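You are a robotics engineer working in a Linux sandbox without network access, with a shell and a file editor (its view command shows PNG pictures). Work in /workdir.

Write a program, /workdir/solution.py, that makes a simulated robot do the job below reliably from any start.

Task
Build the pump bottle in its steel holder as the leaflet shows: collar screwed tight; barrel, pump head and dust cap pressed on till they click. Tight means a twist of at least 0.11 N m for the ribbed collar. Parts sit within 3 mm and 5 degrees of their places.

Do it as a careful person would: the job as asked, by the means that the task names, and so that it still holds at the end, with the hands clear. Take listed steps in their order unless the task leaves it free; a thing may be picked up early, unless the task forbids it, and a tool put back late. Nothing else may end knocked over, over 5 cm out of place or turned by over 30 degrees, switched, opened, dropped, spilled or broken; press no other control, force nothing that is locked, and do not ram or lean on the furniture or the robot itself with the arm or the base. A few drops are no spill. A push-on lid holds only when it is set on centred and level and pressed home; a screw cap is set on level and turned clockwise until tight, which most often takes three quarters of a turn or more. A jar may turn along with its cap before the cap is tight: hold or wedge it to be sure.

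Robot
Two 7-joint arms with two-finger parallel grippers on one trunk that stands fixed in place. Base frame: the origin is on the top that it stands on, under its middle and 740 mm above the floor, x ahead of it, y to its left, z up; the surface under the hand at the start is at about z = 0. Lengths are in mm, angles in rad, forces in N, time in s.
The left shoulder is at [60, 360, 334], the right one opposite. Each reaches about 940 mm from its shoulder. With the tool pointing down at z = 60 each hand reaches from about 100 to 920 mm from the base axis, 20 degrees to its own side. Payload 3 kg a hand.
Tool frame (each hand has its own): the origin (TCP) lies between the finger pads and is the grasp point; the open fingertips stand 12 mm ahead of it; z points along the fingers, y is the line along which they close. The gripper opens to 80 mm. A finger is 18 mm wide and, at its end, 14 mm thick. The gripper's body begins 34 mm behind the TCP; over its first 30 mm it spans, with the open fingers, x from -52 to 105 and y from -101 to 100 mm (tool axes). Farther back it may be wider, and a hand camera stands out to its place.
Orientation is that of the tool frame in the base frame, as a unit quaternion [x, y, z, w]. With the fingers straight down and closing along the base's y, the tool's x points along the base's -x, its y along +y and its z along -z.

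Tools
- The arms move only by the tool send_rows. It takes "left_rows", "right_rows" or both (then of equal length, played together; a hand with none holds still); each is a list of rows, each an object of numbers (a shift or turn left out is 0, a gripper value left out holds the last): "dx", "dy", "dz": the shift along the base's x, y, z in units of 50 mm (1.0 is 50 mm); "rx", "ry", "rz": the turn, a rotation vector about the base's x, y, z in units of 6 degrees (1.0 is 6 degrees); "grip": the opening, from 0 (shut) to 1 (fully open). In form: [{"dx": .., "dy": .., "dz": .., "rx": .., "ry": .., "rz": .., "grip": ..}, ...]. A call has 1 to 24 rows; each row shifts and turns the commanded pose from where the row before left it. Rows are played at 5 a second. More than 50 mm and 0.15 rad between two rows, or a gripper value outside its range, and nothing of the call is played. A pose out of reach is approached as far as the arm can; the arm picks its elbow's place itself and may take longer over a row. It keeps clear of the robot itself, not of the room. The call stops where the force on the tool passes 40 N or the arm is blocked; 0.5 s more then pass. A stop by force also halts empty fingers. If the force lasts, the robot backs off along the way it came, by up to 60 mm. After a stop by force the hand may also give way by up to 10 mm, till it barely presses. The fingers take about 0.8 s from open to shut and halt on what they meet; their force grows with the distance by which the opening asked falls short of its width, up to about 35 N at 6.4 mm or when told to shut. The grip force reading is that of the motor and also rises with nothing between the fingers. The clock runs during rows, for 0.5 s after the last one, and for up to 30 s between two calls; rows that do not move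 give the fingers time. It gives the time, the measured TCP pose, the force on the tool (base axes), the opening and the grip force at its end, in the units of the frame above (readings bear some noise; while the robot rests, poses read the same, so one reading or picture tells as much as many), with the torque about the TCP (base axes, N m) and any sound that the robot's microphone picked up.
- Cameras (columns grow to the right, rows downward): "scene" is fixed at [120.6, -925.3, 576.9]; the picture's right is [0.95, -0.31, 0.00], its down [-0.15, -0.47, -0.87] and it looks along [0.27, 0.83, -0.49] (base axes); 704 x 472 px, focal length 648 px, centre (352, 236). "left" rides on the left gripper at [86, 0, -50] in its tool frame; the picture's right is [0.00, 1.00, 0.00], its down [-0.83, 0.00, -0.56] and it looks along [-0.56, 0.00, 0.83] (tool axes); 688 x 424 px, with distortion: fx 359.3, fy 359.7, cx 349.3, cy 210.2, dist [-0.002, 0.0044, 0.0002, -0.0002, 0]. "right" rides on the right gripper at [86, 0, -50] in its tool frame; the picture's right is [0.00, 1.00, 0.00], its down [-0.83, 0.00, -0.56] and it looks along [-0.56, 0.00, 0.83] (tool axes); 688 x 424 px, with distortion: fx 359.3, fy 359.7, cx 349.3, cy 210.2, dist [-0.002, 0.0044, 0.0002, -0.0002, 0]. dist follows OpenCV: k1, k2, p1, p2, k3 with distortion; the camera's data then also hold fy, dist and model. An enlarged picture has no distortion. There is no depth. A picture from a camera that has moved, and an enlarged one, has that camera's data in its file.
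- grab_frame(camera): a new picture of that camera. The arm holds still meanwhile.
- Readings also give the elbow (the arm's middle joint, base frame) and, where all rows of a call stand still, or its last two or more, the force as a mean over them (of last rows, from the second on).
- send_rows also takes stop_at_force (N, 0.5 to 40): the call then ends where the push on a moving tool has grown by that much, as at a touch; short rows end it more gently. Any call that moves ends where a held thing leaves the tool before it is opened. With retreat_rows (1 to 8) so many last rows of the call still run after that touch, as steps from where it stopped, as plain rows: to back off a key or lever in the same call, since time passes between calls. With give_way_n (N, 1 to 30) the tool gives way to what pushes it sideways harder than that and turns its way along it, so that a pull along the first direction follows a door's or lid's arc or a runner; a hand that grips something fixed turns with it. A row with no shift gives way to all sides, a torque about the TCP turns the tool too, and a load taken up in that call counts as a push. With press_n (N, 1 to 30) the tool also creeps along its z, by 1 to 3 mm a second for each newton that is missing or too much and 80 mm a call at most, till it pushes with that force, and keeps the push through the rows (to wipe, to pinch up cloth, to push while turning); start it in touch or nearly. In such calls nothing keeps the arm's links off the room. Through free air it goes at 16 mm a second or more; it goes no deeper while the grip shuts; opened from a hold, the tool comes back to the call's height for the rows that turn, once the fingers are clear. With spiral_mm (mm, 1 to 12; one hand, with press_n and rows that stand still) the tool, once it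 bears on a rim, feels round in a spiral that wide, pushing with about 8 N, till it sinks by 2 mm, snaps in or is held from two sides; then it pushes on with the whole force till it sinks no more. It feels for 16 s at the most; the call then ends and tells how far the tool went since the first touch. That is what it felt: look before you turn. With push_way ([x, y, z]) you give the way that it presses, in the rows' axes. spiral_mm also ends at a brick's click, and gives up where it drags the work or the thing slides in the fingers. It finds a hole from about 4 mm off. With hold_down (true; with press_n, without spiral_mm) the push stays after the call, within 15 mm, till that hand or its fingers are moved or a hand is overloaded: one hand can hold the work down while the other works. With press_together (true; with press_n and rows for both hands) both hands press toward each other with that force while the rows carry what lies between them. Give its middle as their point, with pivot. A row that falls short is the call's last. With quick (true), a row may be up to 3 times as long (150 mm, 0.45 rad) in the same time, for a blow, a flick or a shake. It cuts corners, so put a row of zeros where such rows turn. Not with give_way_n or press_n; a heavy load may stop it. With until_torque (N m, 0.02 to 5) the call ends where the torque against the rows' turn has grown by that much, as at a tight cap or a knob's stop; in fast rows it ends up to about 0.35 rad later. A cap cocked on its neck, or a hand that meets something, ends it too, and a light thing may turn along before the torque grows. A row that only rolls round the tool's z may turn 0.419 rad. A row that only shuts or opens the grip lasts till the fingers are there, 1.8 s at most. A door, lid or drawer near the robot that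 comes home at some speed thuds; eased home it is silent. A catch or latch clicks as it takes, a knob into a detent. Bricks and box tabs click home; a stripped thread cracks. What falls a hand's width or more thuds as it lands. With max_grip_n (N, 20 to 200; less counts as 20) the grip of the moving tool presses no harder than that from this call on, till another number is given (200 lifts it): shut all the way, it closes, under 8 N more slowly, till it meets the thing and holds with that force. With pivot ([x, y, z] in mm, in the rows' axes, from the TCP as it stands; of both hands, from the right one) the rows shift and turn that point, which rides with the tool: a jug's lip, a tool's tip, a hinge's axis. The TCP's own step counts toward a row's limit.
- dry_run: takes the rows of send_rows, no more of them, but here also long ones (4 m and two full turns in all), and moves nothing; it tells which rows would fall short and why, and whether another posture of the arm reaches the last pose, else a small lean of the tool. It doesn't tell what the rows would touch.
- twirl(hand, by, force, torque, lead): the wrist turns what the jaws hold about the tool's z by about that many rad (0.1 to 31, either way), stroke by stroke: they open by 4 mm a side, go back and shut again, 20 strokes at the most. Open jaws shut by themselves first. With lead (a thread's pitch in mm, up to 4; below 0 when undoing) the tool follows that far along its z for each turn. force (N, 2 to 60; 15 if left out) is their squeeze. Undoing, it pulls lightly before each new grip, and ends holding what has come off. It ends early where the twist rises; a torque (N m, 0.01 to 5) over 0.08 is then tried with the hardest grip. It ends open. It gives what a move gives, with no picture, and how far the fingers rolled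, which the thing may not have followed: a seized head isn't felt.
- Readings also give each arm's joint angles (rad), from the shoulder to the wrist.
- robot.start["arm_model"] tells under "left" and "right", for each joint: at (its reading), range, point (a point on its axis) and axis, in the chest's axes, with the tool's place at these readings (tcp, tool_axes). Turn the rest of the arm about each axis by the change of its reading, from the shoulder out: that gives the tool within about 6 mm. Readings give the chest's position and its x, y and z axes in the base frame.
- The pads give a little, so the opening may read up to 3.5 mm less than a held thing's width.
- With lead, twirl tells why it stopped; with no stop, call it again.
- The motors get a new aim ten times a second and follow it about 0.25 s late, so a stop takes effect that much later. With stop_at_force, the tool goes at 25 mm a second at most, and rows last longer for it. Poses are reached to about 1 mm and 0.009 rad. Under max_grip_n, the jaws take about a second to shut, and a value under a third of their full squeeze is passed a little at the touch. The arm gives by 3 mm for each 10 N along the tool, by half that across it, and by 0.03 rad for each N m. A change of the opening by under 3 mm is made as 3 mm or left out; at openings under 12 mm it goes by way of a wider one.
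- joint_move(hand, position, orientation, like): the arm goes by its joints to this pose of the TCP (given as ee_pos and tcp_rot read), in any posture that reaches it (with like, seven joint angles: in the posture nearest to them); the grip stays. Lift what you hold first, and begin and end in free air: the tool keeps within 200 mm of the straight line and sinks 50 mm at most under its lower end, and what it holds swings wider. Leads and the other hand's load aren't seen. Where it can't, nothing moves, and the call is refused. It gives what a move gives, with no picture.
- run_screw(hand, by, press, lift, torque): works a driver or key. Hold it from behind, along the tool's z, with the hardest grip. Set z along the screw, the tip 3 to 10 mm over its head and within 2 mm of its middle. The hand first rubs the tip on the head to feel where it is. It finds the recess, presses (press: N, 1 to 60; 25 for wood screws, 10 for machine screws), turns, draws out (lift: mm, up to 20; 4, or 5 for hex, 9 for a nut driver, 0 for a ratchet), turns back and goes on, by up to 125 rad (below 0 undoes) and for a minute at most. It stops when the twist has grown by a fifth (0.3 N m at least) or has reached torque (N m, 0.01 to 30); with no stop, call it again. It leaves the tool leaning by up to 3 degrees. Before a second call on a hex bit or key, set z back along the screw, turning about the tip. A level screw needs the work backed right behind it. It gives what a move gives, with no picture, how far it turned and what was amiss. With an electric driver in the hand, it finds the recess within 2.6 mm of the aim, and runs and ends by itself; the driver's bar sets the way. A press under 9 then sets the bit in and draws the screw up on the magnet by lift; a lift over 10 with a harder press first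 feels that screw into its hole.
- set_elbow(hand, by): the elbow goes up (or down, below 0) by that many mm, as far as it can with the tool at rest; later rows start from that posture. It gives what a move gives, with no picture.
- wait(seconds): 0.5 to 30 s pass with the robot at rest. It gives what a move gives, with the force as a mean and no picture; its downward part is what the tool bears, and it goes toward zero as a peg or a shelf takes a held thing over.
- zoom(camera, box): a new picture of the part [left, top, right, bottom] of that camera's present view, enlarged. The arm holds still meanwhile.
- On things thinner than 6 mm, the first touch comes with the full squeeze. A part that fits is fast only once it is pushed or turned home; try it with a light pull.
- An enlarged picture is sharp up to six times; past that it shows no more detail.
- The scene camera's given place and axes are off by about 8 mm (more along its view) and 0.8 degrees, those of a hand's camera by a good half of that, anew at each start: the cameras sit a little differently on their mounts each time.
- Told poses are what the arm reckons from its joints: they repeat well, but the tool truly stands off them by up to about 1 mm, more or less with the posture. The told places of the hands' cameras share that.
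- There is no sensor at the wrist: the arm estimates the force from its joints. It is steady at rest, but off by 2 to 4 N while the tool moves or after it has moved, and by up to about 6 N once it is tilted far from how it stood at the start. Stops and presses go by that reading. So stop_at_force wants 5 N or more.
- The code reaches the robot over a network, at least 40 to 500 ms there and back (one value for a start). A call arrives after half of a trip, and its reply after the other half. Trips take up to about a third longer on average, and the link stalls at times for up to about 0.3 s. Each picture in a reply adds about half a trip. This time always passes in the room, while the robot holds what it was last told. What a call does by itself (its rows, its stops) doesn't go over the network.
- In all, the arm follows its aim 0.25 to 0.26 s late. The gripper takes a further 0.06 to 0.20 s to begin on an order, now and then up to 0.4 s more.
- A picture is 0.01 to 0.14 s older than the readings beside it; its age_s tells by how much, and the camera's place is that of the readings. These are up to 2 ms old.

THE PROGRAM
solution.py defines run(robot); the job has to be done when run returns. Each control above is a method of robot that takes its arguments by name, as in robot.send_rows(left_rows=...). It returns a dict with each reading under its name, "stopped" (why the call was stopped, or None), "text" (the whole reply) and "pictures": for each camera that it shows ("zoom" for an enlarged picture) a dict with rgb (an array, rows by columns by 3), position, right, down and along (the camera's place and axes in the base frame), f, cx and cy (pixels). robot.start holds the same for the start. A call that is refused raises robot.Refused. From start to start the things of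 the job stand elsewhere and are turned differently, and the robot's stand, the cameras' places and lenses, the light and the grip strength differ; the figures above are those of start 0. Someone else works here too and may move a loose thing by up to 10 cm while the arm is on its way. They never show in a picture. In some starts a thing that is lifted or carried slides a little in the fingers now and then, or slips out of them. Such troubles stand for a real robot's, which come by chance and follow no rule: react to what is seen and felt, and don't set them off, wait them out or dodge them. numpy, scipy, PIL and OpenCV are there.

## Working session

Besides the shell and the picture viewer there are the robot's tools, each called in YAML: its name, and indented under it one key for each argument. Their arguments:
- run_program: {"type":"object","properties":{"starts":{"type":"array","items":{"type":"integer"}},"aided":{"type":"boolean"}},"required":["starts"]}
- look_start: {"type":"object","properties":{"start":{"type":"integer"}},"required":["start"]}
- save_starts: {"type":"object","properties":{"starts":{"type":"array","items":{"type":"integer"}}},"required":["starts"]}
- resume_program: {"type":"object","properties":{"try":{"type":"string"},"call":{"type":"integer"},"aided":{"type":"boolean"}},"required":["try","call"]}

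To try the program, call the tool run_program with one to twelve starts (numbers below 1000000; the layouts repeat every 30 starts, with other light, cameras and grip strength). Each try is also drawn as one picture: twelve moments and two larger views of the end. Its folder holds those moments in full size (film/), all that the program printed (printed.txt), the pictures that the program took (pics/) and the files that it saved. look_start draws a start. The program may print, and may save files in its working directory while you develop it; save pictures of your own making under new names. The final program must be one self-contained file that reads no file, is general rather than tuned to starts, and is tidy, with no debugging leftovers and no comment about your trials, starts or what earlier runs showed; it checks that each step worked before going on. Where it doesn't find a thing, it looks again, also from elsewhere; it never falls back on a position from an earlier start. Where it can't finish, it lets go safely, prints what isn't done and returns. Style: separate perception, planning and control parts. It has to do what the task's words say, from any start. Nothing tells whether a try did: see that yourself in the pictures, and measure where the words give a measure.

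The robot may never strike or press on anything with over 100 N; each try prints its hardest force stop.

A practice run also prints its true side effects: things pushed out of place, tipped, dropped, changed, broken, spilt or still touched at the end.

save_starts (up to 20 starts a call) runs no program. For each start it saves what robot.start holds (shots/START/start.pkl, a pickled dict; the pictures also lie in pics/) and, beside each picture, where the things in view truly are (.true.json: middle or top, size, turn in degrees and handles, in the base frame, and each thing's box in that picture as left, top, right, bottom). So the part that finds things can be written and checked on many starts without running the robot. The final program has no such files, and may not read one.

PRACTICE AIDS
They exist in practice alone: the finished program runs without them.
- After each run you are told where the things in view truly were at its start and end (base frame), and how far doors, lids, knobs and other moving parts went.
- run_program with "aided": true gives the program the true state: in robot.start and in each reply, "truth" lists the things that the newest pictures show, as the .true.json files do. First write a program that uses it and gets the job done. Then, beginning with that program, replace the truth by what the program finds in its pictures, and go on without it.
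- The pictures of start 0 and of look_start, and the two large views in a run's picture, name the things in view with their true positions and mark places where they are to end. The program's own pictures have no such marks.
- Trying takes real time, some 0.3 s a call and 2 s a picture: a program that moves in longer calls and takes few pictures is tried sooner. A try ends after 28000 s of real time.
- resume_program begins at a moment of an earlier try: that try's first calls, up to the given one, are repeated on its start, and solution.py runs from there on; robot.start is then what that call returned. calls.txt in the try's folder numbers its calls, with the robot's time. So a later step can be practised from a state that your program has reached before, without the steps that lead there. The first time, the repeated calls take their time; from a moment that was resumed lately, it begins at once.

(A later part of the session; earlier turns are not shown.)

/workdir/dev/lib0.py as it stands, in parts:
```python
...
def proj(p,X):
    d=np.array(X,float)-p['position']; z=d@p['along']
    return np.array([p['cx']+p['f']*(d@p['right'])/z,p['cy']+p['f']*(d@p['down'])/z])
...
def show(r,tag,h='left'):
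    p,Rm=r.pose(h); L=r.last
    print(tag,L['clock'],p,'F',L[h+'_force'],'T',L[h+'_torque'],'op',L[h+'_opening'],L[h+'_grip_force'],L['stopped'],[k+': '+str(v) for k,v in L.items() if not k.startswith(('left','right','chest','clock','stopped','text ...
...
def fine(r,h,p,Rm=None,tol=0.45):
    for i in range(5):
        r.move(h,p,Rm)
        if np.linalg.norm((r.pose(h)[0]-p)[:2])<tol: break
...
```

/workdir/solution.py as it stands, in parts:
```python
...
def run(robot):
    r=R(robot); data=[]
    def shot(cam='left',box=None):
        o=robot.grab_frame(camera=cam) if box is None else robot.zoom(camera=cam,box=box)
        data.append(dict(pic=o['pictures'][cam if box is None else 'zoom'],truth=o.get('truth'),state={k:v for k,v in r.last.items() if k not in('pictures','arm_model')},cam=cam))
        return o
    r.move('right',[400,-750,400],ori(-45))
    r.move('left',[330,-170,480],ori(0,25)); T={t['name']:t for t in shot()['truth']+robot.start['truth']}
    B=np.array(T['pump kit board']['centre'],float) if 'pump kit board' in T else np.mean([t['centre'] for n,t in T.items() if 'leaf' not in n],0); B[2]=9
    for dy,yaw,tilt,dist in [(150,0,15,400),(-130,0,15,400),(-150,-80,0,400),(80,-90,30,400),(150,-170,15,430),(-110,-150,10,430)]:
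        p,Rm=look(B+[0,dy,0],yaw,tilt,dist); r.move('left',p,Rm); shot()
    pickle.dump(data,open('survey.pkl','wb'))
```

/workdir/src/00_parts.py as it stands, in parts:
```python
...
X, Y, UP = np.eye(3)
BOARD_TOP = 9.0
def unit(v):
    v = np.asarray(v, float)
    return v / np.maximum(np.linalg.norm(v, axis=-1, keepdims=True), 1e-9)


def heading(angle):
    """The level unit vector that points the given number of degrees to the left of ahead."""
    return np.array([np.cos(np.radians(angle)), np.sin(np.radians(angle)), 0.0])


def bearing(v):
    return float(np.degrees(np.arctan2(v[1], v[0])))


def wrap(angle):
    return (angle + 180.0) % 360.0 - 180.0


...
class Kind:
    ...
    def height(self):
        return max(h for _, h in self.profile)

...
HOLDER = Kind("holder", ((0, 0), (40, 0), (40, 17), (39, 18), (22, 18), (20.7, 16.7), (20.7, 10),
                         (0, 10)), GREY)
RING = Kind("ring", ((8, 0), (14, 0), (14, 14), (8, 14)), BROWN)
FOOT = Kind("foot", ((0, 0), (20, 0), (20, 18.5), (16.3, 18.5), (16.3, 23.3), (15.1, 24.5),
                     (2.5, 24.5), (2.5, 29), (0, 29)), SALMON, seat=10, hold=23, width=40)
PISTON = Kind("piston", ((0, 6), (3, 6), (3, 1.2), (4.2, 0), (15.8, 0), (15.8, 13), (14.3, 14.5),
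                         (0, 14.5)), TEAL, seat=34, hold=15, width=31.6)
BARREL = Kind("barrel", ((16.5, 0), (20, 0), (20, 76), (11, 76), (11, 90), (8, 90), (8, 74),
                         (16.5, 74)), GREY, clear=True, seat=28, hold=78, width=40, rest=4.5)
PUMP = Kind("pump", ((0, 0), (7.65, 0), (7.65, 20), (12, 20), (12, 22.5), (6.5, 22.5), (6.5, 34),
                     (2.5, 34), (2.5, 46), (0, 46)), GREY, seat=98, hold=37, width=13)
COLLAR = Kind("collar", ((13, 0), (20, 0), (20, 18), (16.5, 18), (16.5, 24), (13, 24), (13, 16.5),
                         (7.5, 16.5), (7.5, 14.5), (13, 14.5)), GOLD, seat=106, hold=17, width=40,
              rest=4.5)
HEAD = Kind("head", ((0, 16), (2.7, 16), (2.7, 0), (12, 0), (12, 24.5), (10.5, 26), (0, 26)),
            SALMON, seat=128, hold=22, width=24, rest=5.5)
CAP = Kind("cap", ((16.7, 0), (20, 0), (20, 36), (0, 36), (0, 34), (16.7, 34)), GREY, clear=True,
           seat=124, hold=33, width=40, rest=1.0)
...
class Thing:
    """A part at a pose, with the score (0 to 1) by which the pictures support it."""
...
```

```bash
cd /workdir; sed -i 's/^GREY, SALMON.*/GREY, WOOD, BROWN = (0.02, -0.03), (0.12, -0.19), (0.2, -0.36)\nSALMON, TEAL, GOLD = (0.5, -0.14), (-0.6, 0.03), (0.27, -0.62)/' src/00_parts.py
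cat > src/10_perception.py <<'EOF'
# ======================================================================================
# Perception
# ======================================================================================

EDGE_BINS = 8


@dataclass
class Mount:
    """What is learnt about a hand camera: its error on the mount and its colour cast."""
    shift: np.ndarray = field(default_factory=lambda: np.zeros(3))
    turn: np.ndarray = field(default_factory=lambda: np.zeros(3))
    grey: np.ndarray = field(default_factory=lambda: np.zeros(2))

    def correct(self, centre, axes):
        """The true centre and axes (rows: right, down, along) for the told ones."""
        return centre + self.shift @ axes, Rotation.from_rotvec(self.turn).as_matrix() @ axes


class View:
    """One picture with its camera. `hidden` lists convex bodies that stand in the way."""

    def __init__(self, picture, mount, hidden=()):
        self.rgb, self.mount, self.hidden = np.asarray(picture["rgb"]), mount, hidden
        self.f, self.middle = picture["f"], np.array([picture["cx"], picture["cy"]])
        if picture.get("dist") is not None:
            cx, cy = self.middle
            lens = np.array([[self.f, 0, cx], [0, picture.get("fy", self.f), cy], [0, 0, 1]])
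            plain = np.array([[self.f, 0, cx], [0, self.f, cy], [0, 0, 1]])
            maps = cv2.initUndistortRectifyMap(lens, np.asarray(picture["dist"], float), None,
                                               plain, self.rgb.shape[1::-1], cv2.CV_32FC1)
            self.rgb = cv2.remap(self.rgb, *maps, cv2.INTER_CUBIC, borderMode=cv2.BORDER_REPLICATE)
        u, _, v = np.linalg.svd([picture["right"], picture["down"], picture["along"]])
        self.told = np.asarray(picture["position"], float), u @ v
        self._edge_maps = {}

    @property
    def camera(self):
        return self.mount.correct(*self.told)

    def project(self, points):
        centre, axes = self.camera
        local = (points - centre) @ axes.T
        return self.f * local[..., :2] / np.maximum(local[..., 2:], 1.0) + self.middle

    def index(self, u, v):
        """Flat pixel numbers; what lies outside falls on the rim, which is never usable."""
        rows, columns = self.rgb.shape[:2]
        return (np.clip(v + 0.5, 0, rows - 1).astype(np.int32) * columns
                + np.clip(u + 0.5, 0, columns - 1).astype(np.int32))

    def sample(self, image, points):
        """The image's values where the points show, and whether they can be seen at all."""
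        pixels = self.project(points)
        at = self.index(pixels[..., 0], pixels[..., 1])
        return image.reshape((-1,) + image.shape[2:])[at], self.usable.ravel()[at]

    def scale(self, point):
        """Pixels per mm at a point."""
        centre, axes = self.camera
        return self.f / max((point - centre) @ axes[2], 1.0)

    @cached_property
    def usable(self):
        mask = np.zeros(self.rgb.shape[:2], np.uint8)
        mask[3:-3, 3:-3] = 1
        for corners in self.hidden:
            pixels = np.clip(self.project(corners), -2e4, 2e4).astype(np.int32)
            cv2.fillConvexPoly(mask, cv2.convexHull(pixels), 0)
        return mask.astype(bool)

    @cached_property
    def log(self):
        return cv2.GaussianBlur(np.log(self.rgb.astype(np.float32) + 8), (0, 0), 1.0)

    @cached_property
    def raw_tint(self):
        log = np.log(cv2.GaussianBlur(self.rgb.astype(np.float32), (0, 0), 1.2) + 2)
        return log[..., ::2] - log[..., 1:2]

    @property
    def tint(self):
        return self.raw_tint - self.mount.grey.astype(np.float32)

    @cached_property
    def edges(self):
        """Thin edges: strength (0 to 1) and direction. Colours are weighed so that what is
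        common in the picture, grain and noise, counts least."""
        gx, gy = (cv2.Sobel(self.log, cv2.CV_32F, *d).reshape(-1, 3) for d in ((1, 0), (0, 1)))
        common = np.vstack([gx[::7], gy[::7]])
        common = common[np.abs(common).sum(1) > 1e-5]
        kept = common
        for _ in range(4):
            values, vectors = np.linalg.eigh(kept.T @ kept / len(kept) + 1e-6 * np.eye(3))
            whiten = (vectors / np.sqrt(values)).astype(np.float32)
            kept = common[((common @ whiten) ** 2).sum(1) < 9]
        gx, gy = gx @ whiten, gy @ whiten
        xx, yy, xy = ((a * b).sum(1).reshape(self.rgb.shape[:2])
                      for a, b in ((gx, gx), (gy, gy), (gx, gy)))
        across = 0.5 * np.arctan2(2 * xy, xx - yy)
        size = np.sqrt((xx + yy + np.hypot(xx - yy, 2 * xy)) / 2)
        dx, dy = (np.clip(40 * size * f(across), -3e4, 3e4).astype(np.int16)
                  for f in (np.cos, np.sin))
        thin = cv2.Canny(dx, dy, 100, 140, L2gradient=True) > 0
        return thin * self.usable * size ** 2 / (size ** 2 + 20), across + np.pi / 2

    def edge_map(self, blur):
        """For each direction, how near each pixel is to an edge, less the clutter around."""
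        blur = 2 ** (max(round(2 * np.log2(blur)), 0) / 2)
        if blur not in self._edge_maps:
            strength, direction = self.edges
            maps = []
            for k in range(EDGE_BINS):
                agree = np.cos(direction - k * np.pi / EDGE_BINS) ** 16
                near = cv2.GaussianBlur((strength * agree).astype(np.float32), (0, 0), blur)
                near = np.tanh(near * blur * 3.0)
                maps.append(near - 0.6 * cv2.blur(near, (int(10 * blur) | 1,) * 2))
            self._edge_maps[blur] = np.stack(maps, -1).ravel()
        return self._edge_maps[blur]


class Outline:
    """Points on the rims and flanks of a part, and from which elevations each one shows."""
    ELEVATIONS = np.radians(np.arange(-90, 91, 5))

    def __init__(self, kind, per_rim, step):
        corners = np.array(kind.profile, float)
        rims, rows = [], []
        for r, h in sorted(kind.profile, reverse=True):
            if r > 1.5 * step and all(np.hypot(r - a, h - b) > 0.4 * step for a, b in rims):
                rims.append((r, h))
                n = max(8, int(per_rim * r / kind.radius))
                rows += [(r, h, a, 2 * np.pi * r / n, 0) for a in np.arange(n) * 2 * np.pi / n]
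        for (r, low), (r2, high) in zip(corners, np.roll(corners, -1, 0)):
            if r > 0 and abs(r2 - r) < 0.1 and high - low > 2:
                n = int(np.ceil((high - low) / step / 2))
                rows += [(r, low + (k + 0.5) / n * (high - low), side * np.pi / 2,
                          (high - low) / n, 1) for k in range(n) for side in (-1, 1)]
        r, h, angle, length, flank = np.array(rows).T
        cos, sin, rim = np.cos(angle), np.sin(angle), 1 - flank
        # Weights of: base, axis, toward the camera, sideways and two terms for its nearness.
        self.points = np.array([r ** 0, h, r * cos, r * sin, flank * r ** 2,
                                -flank * sin * r ** 3 / 2], np.float32)
        self.tangents = (np.array([flank, -sin * rim, cos * rim]) * length).astype(np.float32)
        self.shows = np.ones((len(self.ELEVATIONS), len(r)), np.float32)
        solid = np.zeros((400, 400), np.uint8)
        cv2.fillPoly(solid, [np.round(corners * 4).astype(np.int32)], 1)
        solid = cv2.erode(solid, np.ones((3, 3)), borderValue=1)
        solid[0] = 0
        way = np.arange(1.0, 100, 0.7)[:, None]
        for k, e in enumerate(self.ELEVATIONS):
            column = np.clip(4 * np.hypot(r * cos + way * np.cos(e), r * sin), 0, 399).astype(int)
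            row = np.clip(4 * (h + way * np.sin(e)), 0, 399).astype(int)
            self.shows[k, solid[row, column].any(0)] = 0.4 if kind.clear else 0.0
        self.centre_height = kind.height / 2

    def trace(self, view, bases, axes):
        """For each pose and point: pixel, direction of the outline, and visible length."""
        centre, turn = view.camera
        base, axis = (bases - centre) @ turn.T, axes @ turn.T
        sight = -(base + self.centre_height * axis)
        along = (sight * axis).sum(1, keepdims=True)
        off = np.linalg.norm(sight - along * axis, axis=1, keepdims=True)
        toward = (sight - along * axis) / np.maximum(off, 1e-6)
        side, reach = np.cross(axis, toward), np.maximum(off, 45.0)
        frame = np.stack([base, axis, toward, side, toward / reach, side / reach ** 2], -1)
        frame = frame.astype(np.float32).transpose(1, 0, 2)
        (x, y, z), (tx, ty, tz) = frame @ self.points, frame[..., 1:4] @ self.tangents
        z = np.maximum(z, 1)
        x, y = x / z, y / z
        du, dv = tx - x * tz, ty - y * tz
        shows = self.shows[np.round((np.degrees(np.arctan2(along, off)) + 90) / 5).astype(int)[:, 0]]
        return (view.f * x + view.middle[0], view.f * y + view.middle[1], np.arctan2(dv, du),
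                shows * np.hypot(du, dv))


class Finder:
    """Finds the pose at which one kind of part agrees best with a set of views."""

    def __init__(self, kind):
        self.kind = kind
        self.rough, self.fine = Outline(kind, 16, 4.0), Outline(kind, 56, 1.2)

    def colour_match(self, tint):
        """1 where a tint may be this part's, 0 where it is the wood's or another part's."""
        own, wood = np.array(self.kind.tint), np.array(WOOD)
        way = own - wood
        share = (tint - wood) @ way / (way @ way)
        astray = np.abs((tint - wood) @ np.array([way[1], -way[0]])) / np.linalg.norm(way)
        full = 0.4 if self.kind.clear else 0.6
        return (np.clip(2 * share / full - 1, 0, 1)
                * np.clip(2 - astray / (0.04 + 0.15 * np.linalg.norm(way) * np.abs(share)), 0, 1))

    def edge_score(self, views, bases, axes, blur):
        """The share of the visible outline that lies within about `blur` mm of an edge."""
        outline = self.rough if blur > 1.4 else self.fine
        hit, length, whole = np.zeros((3, len(bases)))
        for view in views:
            u, v, direction, weight = outline.trace(view, bases, axes)
            at = view.index(u, v)
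            bins = np.round(direction * (EDGE_BINS / np.pi)).astype(np.int32) % EDGE_BINS
            near = view.edge_map(blur * view.scale(bases.mean(0)))[at * EDGE_BINS + bins]
            whole += weight.sum(1) / len(views)
            weight = weight * view.usable.ravel()[at]
            hit += (near * weight).sum(1)
            length += weight.sum(1)
        return hit / np.maximum(length, whole * min(1.5, 0.4 * len(views)))

    def colour_score(self, views, bases, axes):
        heights = np.linspace(0.12, 0.8, 6)[:, None] * self.kind.height
        points = bases[:, None] + heights * axes[:, None]
        match, count = np.zeros((2, len(bases)))
        for view in views:
            tint, seen = view.sample(view.raw_tint, points)
            match += (self.colour_match(tint - view.mount.grey) * seen).sum(1)
            count += seen.sum(1)
        return match / np.maximum(count, 3)

    def score(self, views, bases, axes, blur):
        return (self.edge_score(views, bases, axes, blur)
                * (0.3 + 0.7 * self.colour_score(views, bases, axes)))

    def refine(self, views, start, shifts, turns=(), finest=0.25, score=None):
        """Climbs from `start`. `shifts` (mm) and `turns` (changes of the axis) are the
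        freedoms, each as long as its expected error."""
        score = score or self.edge_score
        half = self.kind.height / 2
        moves = np.array([np.r_[s, 0, 0, 0] for s in shifts] + [np.r_[0, 0, 0, t] for t in turns])
        sizes = np.linalg.norm(moves * np.repeat([1, max(half, self.kind.radius)], 3), axis=1)
        moves, spread = moves / sizes[:, None], sizes
        pose, random = np.r_[start.middle, start.axis], np.random.default_rng(0)
        count = 60 * len(moves)
        while True:
            blur = max(0.45 * spread.max(), finest)
            trial = pose + (random.normal(size=(count, len(moves))) * spread) @ moves
            trial[0] = pose
            trial[:, 3:] = unit(trial[:, 3:])
            values = score(views, trial[:, :3] - half * trial[:, 3:], trial[:, 3:], blur)
            best = np.argsort(-values)[:len(moves) + 1]
            close = best[np.abs(trial[best, :3] - trial[best[0], :3]).max(1) < 1.5 * blur]
            pose = trial[close].mean(0)
            pose[3:] = unit(pose[3:])
            if spread.max() < 0.6 * finest:
                return Thing(self.kind, pose[:3] - half * pose[3:], pose[3:], float(values[best[0]]))
            spread = np.minimum(spread, 0.72 * spread.max())

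    def slide(self, views, start, error):
        """Refines the place of a part whose height and axis are known."""
        return self.refine(views, start, (error * X, error * Y))

    def tumble(self, views, start, error, lean, **options):
        """Refines all of the pose."""
        first = unit(np.cross(start.axis, X if abs(start.axis[0]) < 0.7 else Y))
        return self.refine(views, start, error * np.eye(3),
                           (lean * first, lean * np.cross(start.axis, first)), **options)

    def search(self, views, spots, axes):
        """The likeliest poses with the part resting on any of the spots along any of the axes."""
        half, found = self.kind.height / 2, []
        for axis in axes:
            rise = half * abs(axis[2]) + self.kind.radius * np.hypot(*axis[:2])
            bases = spots + rise * UP - half * axis
            values = self.score(views, bases, np.tile(axis, (len(bases), 1)), 2.2)
            for _ in range(2):
                k = values.argmax()
                found.append(Thing(self.kind, bases[k], axis, values[k]))
                values[np.linalg.norm(bases - bases[k], axis=1) < 25] = -1
        found.sort(key=lambda thing: -thing.score)
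        distinct = []
        for thing in found:
            if all(np.linalg.norm(thing.middle - other.middle) > 15 or thing.axis @ other.axis < 0.7
                   for other in distinct):
                distinct.append(thing)
        return [self.tumble(views, thing, 3.0, 0.2, finest=0.9, score=self.score)
                for thing in distinct[:5]]


def match_features(views):
    """Pairs of views, with the rays (in camera axes) of the features that both show."""
    sift, features = cv2.SIFT_create(contrastThreshold=0.02, enable_precise_upscale=True), []
    for view in views:
        points, codes = sift.detectAndCompute(cv2.cvtColor(view.rgb, cv2.COLOR_RGB2GRAY),
                                              view.usable.astype(np.uint8))
        pixels = np.array([p.pt for p in points]).reshape(-1, 2)
        features.append((np.c_[(pixels - view.middle) / view.f, np.ones(len(pixels))], codes))
    pairs = []
    for i, j in combinations(range(len(views)), 2):
        if min(len(features[i][0]), len(features[j][0])) < 2:
            continue
        good = [(a.queryIdx, a.trainIdx)
                for a, b in cv2.BFMatcher().knnMatch(features[i][1], features[j][1], k=2)
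                if a.distance < 0.75 * b.distance]
        if len(good) > 4:
            first, second = np.array(good).T
            pairs.append((views[i], views[j], features[i][0][first], features[j][0][second]))
    return pairs


def triangulate(view_a, view_b, rays_a, rays_b):
    """Where matched rays come nearest to each other, and by how much they miss (mm)."""
    (centre_a, axes_a), (centre_b, axes_b) = view_a.camera, view_b.camera
    a, b, between = unit(rays_a @ axes_a), unit(rays_b @ axes_b), centre_b - centre_a
    normal = np.cross(a, b)
    area = np.maximum(np.linalg.norm(normal, axis=1), 1e-6)
    depth = (np.cross(between, b) * normal).sum(1) / area ** 2
    return centre_a + a * depth[:, None], normal @ between / area


def calibrate(mount, views):
    """Learns the camera's error on its mount by making matched rays meet, and returns the
    points where they do."""
    def sound(pairs, limit):
        kept = []
        for a, b, rays_a, rays_b in pairs:
            points, miss = triangulate(a, b, rays_a, rays_b)
            good = ((np.abs(miss) < limit) & (points[:, 2] > -30) & (points[:, 2] < 290)
                    & (np.abs(points[:, :2] - (450, -150)) < (400, 600)).all(1))
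            if good.sum() > 4:
                kept.append((a, b, rays_a[good], rays_b[good]))
        return kept

    def misses(x):
        mount.shift, mount.turn = x[:3], x[3:] / 400
        return np.concatenate([triangulate(*pair)[1] for pair in pairs] + [x / 10])

    pairs, x = match_features(views), np.r_[mount.shift, 400 * mount.turn]
    for limit in (18.0, 2.5):
        pairs = sound(pairs, limit)
        x = least_squares(misses, x, loss="cauchy", f_scale=limit / 6).x
        misses(x)
    return np.vstack([np.zeros((0, 3))] + [triangulate(*pair)[0] for pair in sound(pairs, 1.5)])


@dataclass
class Board:
    """The wooden board; `length` is the direction of its long side."""
    middle: np.ndarray
    length: np.ndarray
    half: np.ndarray

    def outside(self, points):
        """Level distance beyond the board's edge (below 0 on the board)."""
        offset = (points - self.middle)[..., :2]
        local = np.abs(np.stack([offset @ self.length[:2], offset @ np.cross(UP, self.length)[:2]], -1))
        return (local - self.half).max(-1)

    def ground(self, points):
        return np.where(self.outside(points) < 0, BOARD_TOP, 0.0)


@dataclass
class Leaflet:
    """The leaning leaflet: the middle of its lower edge, the normal of its face, its size."""
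    foot: np.ndarray
    normal: np.ndarray
    half_width: float
    height: float = 270.0

    def distance(self, points):
        offset = points - self.foot
        aside = np.abs(offset @ unit(np.cross(UP, self.normal))) - self.half_width
        return np.maximum(np.maximum(offset @ self.normal, aside), points[..., 2] - self.height)


def table_grid(step):
    """Points that cover the part of the table within the arms' reach, at the board's height."""
    x, y = np.meshgrid(np.arange(70, 760, step), np.arange(-760, 440, step), indexing="ij")
    return np.stack([x, y, np.full(x.shape, BOARD_TOP)], -1)


def learn_grey(view):
    """The colour cast of a camera, from a view that mostly shows the grey table."""
    tint, seen = view.sample(view.raw_tint, table_grid(6.0))
    tint = tint[seen]
    grey = np.median(tint, 0)
    for reach in (0.15, 0.08, 0.05, 0.03):
        cool = tint[np.linalg.norm(tint - grey, axis=1) < reach]
        grey = np.median(cool, 0) if len(cool) else grey
    return grey


def find_board(views, step=2.0):
    grid = table_grid(step)
    votes, count = np.zeros((2,) + grid.shape[:2])
    for view in views:
        tint, seen = view.sample(view.tint, grid)
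        votes += seen & (np.linalg.norm(tint - WOOD, axis=-1) < 0.09)
        count += seen
    wood = cv2.morphologyEx((votes > 0.6 * count).astype(np.uint8), cv2.MORPH_OPEN, np.ones((7, 7)))
    found, labels, stats, _ = cv2.connectedComponentsWithStats(wood)
    if found < 2 or stats[1:, cv2.CC_STAT_AREA].max() * step ** 2 < 200 ** 2:
        return None
    points = grid[labels == 1 + stats[1:, cv2.CC_STAT_AREA].argmax()][:, :2]
    middle, size, angle = cv2.minAreaRect(points.astype(np.float32))
    length = heading(angle if size[0] > size[1] else angle + 90)
    return Board(np.r_[middle, BOARD_TOP], length * np.sign(length[1] + 1e-9),
                 np.array([max(size), min(size)]) / 2 + step / 2)


def find_leaflet(points, board):
    """Fits a leaning plane to the raised feature points beside the board."""
    points = points[(points[:, 2] > 15) & (board.outside(points) > 0)]
    if len(points) < 30:
        return None
    a, b, c = points[np.random.default_rng(0).integers(len(points), size=(3, 300))]
    normals = unit(np.cross(b - a, c - a))
    on = np.abs(points @ normals.T - (a * normals).sum(1)) < 3
    leaning = (np.abs(normals[:, 2]) > 0.2) & (np.abs(normals[:, 2]) < 0.85)
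    face = points[on[:, (on.sum(0) * leaning).argmax()]]
    if len(face) < 25 or not leaning.any():
        return None
    middle = face.mean(0)
    normal = np.linalg.svd(face - middle, full_matrices=False)[2][2]
    normal = normal * np.sign(normal[2])
    across = unit(np.cross(UP, normal))
    slope = np.cross(normal, across)
    low, high = np.percentile((face - middle) @ across, (0.3, 99.7))
    foot = middle + across * (low + high) / 2 - slope * middle[2] / slope[2]
    return Leaflet(foot, normal, (high - low) / 2 + 30)


def occupied_spots(views, board, leaflet):
    """Spots on the table or the board over which every view shows something else than them."""
    grid = table_grid(4.0).reshape(-1, 3)
    grid[:, 2] = board.ground(grid)
    if leaflet is not None:
        grid = grid[leaflet.distance(grid + 12 * UP) > 0]
    probes = grid + 8 * UP
    odd, count = np.zeros((2, len(grid)))
    for view in views:
        centre = view.camera[0]
        behind = probes + (probes - centre) * (8 / (centre[2] - probes[:, 2:]))
        edge = board.outside(behind)
        tint, seen = view.sample(view.tint, probes)
        busy, _ = view.sample(cv2.blur(view.edges[0].astype(np.float32), (25, 25)), probes)
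        wood, grey = (np.linalg.norm(tint - t, axis=1) < 0.045 for t in (WOOD, (0, 0)))
        odd += seen & np.where(edge < -4, ~wood, np.where(edge < 4, ~wood & ~grey,
                                                          ~grey | (busy > 0.02)))
        count += seen
    return grid[(odd > 0.7 * count) & (count >= min(2, len(views)))]


def overlap(a, b):
    """Whether two poses claim the same room."""
    lines = [thing.at(np.linspace(0.2, 0.8, 7)[:, None] * thing.kind.height) for thing in (a, b)]
    gap = np.linalg.norm(lines[0][:, None] - lines[1][None], axis=-1).min()
    return gap < 0.6 * (a.kind.radius + b.kind.radius)


def find_things(finders, views, spots, known=()):
    """Looks for each finder's part on the spots, upright or tumbled, clear of `known` ones."""
    found = list(known)
    tumbled = [heading(angle) for angle in range(0, 360, 20)] + [-UP]
    for finder in finders:
        kind = finder.kind
        free = np.ones(len(spots), bool)
        for thing in found:
            free &= np.linalg.norm((spots - thing.middle)[:, :2], axis=1) > 0.8 * thing.kind.radius
        tinted = finder.colour_score(views, spots, np.tile(0.4 * UP, (len(spots), 1)))
        likely = spots[free & (tinted > 0.3)]
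        best = None
        for axes in ([UP], tumbled) if len(likely) else ():
            for thing in finder.search(views, likely, axes):
                if not any(overlap(thing, other) for other in found):
                    thing.score *= 1.1 if thing.lean < 10 else 1.0
                    best = thing if best is None or thing.score > best.score else best
            if kind in (HOLDER, RING):
                break
        if best is not None and best.score > 0.1:
            found.append(best)
    return found[len(known):]


EOF
cat > dev/P.py <<'EOF'
import sys,pickle,glob,time
src=''.join(open('/workdir/src/'+f).read() for f in sorted(__import__('os').listdir('/workdir/src')) if f.endswith('.py'))
import types
M=types.ModuleType('sol'); sys.modules['sol']=M; open('/tmp/sol_cat.py','w').write(src); exec(compile(src,'/tmp/sol_cat.py','exec'),M.__dict__)
globals().update({k:v for k,v in M.__dict__.items() if not k.startswith('__')})
np.set_printoptions(precision=2,suppress=True,linewidth=200)
NAMES={'steel bottle holder':HOLDER,'bottle foot':FOOT,'piston':PISTON,'frosted barrel':BARREL,'pump':PUMP,'ribbed collar':COLLAR,'pump head':HEAD,'dust cap':CAP}
def fingers(state,h):
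    P=np.array(state[h+'_ee_pos']); Q=Rotation.from_quat(state[h+'_tcp_rot']).as_matrix(); o=state[h+'_opening']/2; out=[]
    for s in(-1,1):
        out.append(np.array([[x,s*(o+y),z] for x in(-11,11) for y in(-1,16) for z in(-7,14)])@Q.T+P)
        out.append(np.array([[x,s*(o+y),z] for x in(-12,12) for y,z in((6,0),(17,0),(10,-34),(30,-34),(30,-20))])@Q.T+P)
    return out
def draw(view,things,s=1,fd={}):
    im=cv2.resize(view.rgb[:,:,::-1],None,fx=s,fy=s,interpolation=cv2.INTER_CUBIC)
    for t in things:
        F=fd.get(t.kind) or fd.setdefault(t.kind,Finder(t.kind))
        u,v,d,w=F.fine.trace(view,t.base[None],t.axis[None])
        for a,b,c in zip(u[0],v[0],w[0]):
            if c>0 and abs(a)<5000 and abs(b)<5000: cv2.circle(im,(int(((a+.5)*s-.5)*4),int(((b+.5)*s-.5)*4)),3,(0,255,0),-1,cv2.LINE_AA,2)
    return im
EOF
cat > dev/t_survey.py <<'EOF'
from P import *
FD={k:Finder(k) for k in (HOLDER,FOOT,PISTON,COLLAR,HEAD,RING,PUMP,BARREL,CAP)}
for f in sorted(glob.glob('/workdir/runs/024*/survey.pkl')):
    if len(sys.argv)>1 and f.split('start')[1][:2] not in sys.argv[1:]: continue
    d=pickle.load(open(f,'rb')); T={t['name']:t for v in d for t in v['truth']}
    t0=time.time(); m=Mount(); V=[View(v['pic'],m,fingers(v['state'],'left')) for v in d]
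    m.grey=learn_grey(V[0]); b0=find_board(V[:1]); pts=calibrate(m,V); B=find_board(V); L=find_leaflet(pts,B); t1=time.time()
    print(f[23:26],m.grey,m.shift,np.degrees(m.turn),len(pts),'board',B.middle[:2]-T['pump kit board']['centre'][:2],B.half,'leaf',L.foot[:2]-T['pump bottle leaflet']['centre'][:2],L.normal,round(L.half_width))
    spots=occupied_spots(V,B,L); th=find_things(FD.values(),V,spots); s='   %d spots %.1f %.1f s '%(len(spots),t1-t0,time.time()-t1)
    for t in th:
        n=[n for n,k in NAMES.items() if k is t.kind]
        e=np.linalg.norm(t.middle-T[n[0]]['centre']) if n else 0
        s+='| %s %.2f e%.1f l%d%s '%(t.kind.name[:4],t.score,e,t.lean,' y%d'%wrap(bearing(t.axis)-T[n[0]]['yaw']) if t.kind is BARREL and t.lean>45 else '')
    print(s)
    ims=[draw(v,th) for v in V]
    for im,v in zip(ims,V):
        im[~v.usable]//=2
    for u in V[0].project(spots): cv2.circle(ims[0],tuple(u.astype(int).tolist()),0,(255,0,0),-1)
    e=np.repeat((255-V[3].edges[0]*255).astype('u1')[...,None],3,2)
    cv2.imwrite('/tmp/m.png',np.vstack([np.hstack([ims[0],ims[1]]),np.hstack([ims[3],e])]))
EOF
cd dev; python3 t_survey.py 32
```

```text
32/ [-0.01 -0.02] [6.53 0.43 3.45] [ 0.13 -0.14  0.43] 410 board [-0. -0.] [279. 134.] leaf [-96.52  -1.19] [-0.87 -0.    0.5 ] 204
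   5488 spots 0.8 15.3 s | hold 0.55 e3.0 l0 | foot 0.47 e13.7 l178 | pist 0.49 e3.2 l28 | coll 0.25 e2.4 l2 | head 0.49 e2.9 l2 | ring 0.22 e0.0 l3 | pump 0.46 e2.8 l3 | barr 0.20 e290.9 l78 y-78 | cap 0.29 e4.9 l3 
```

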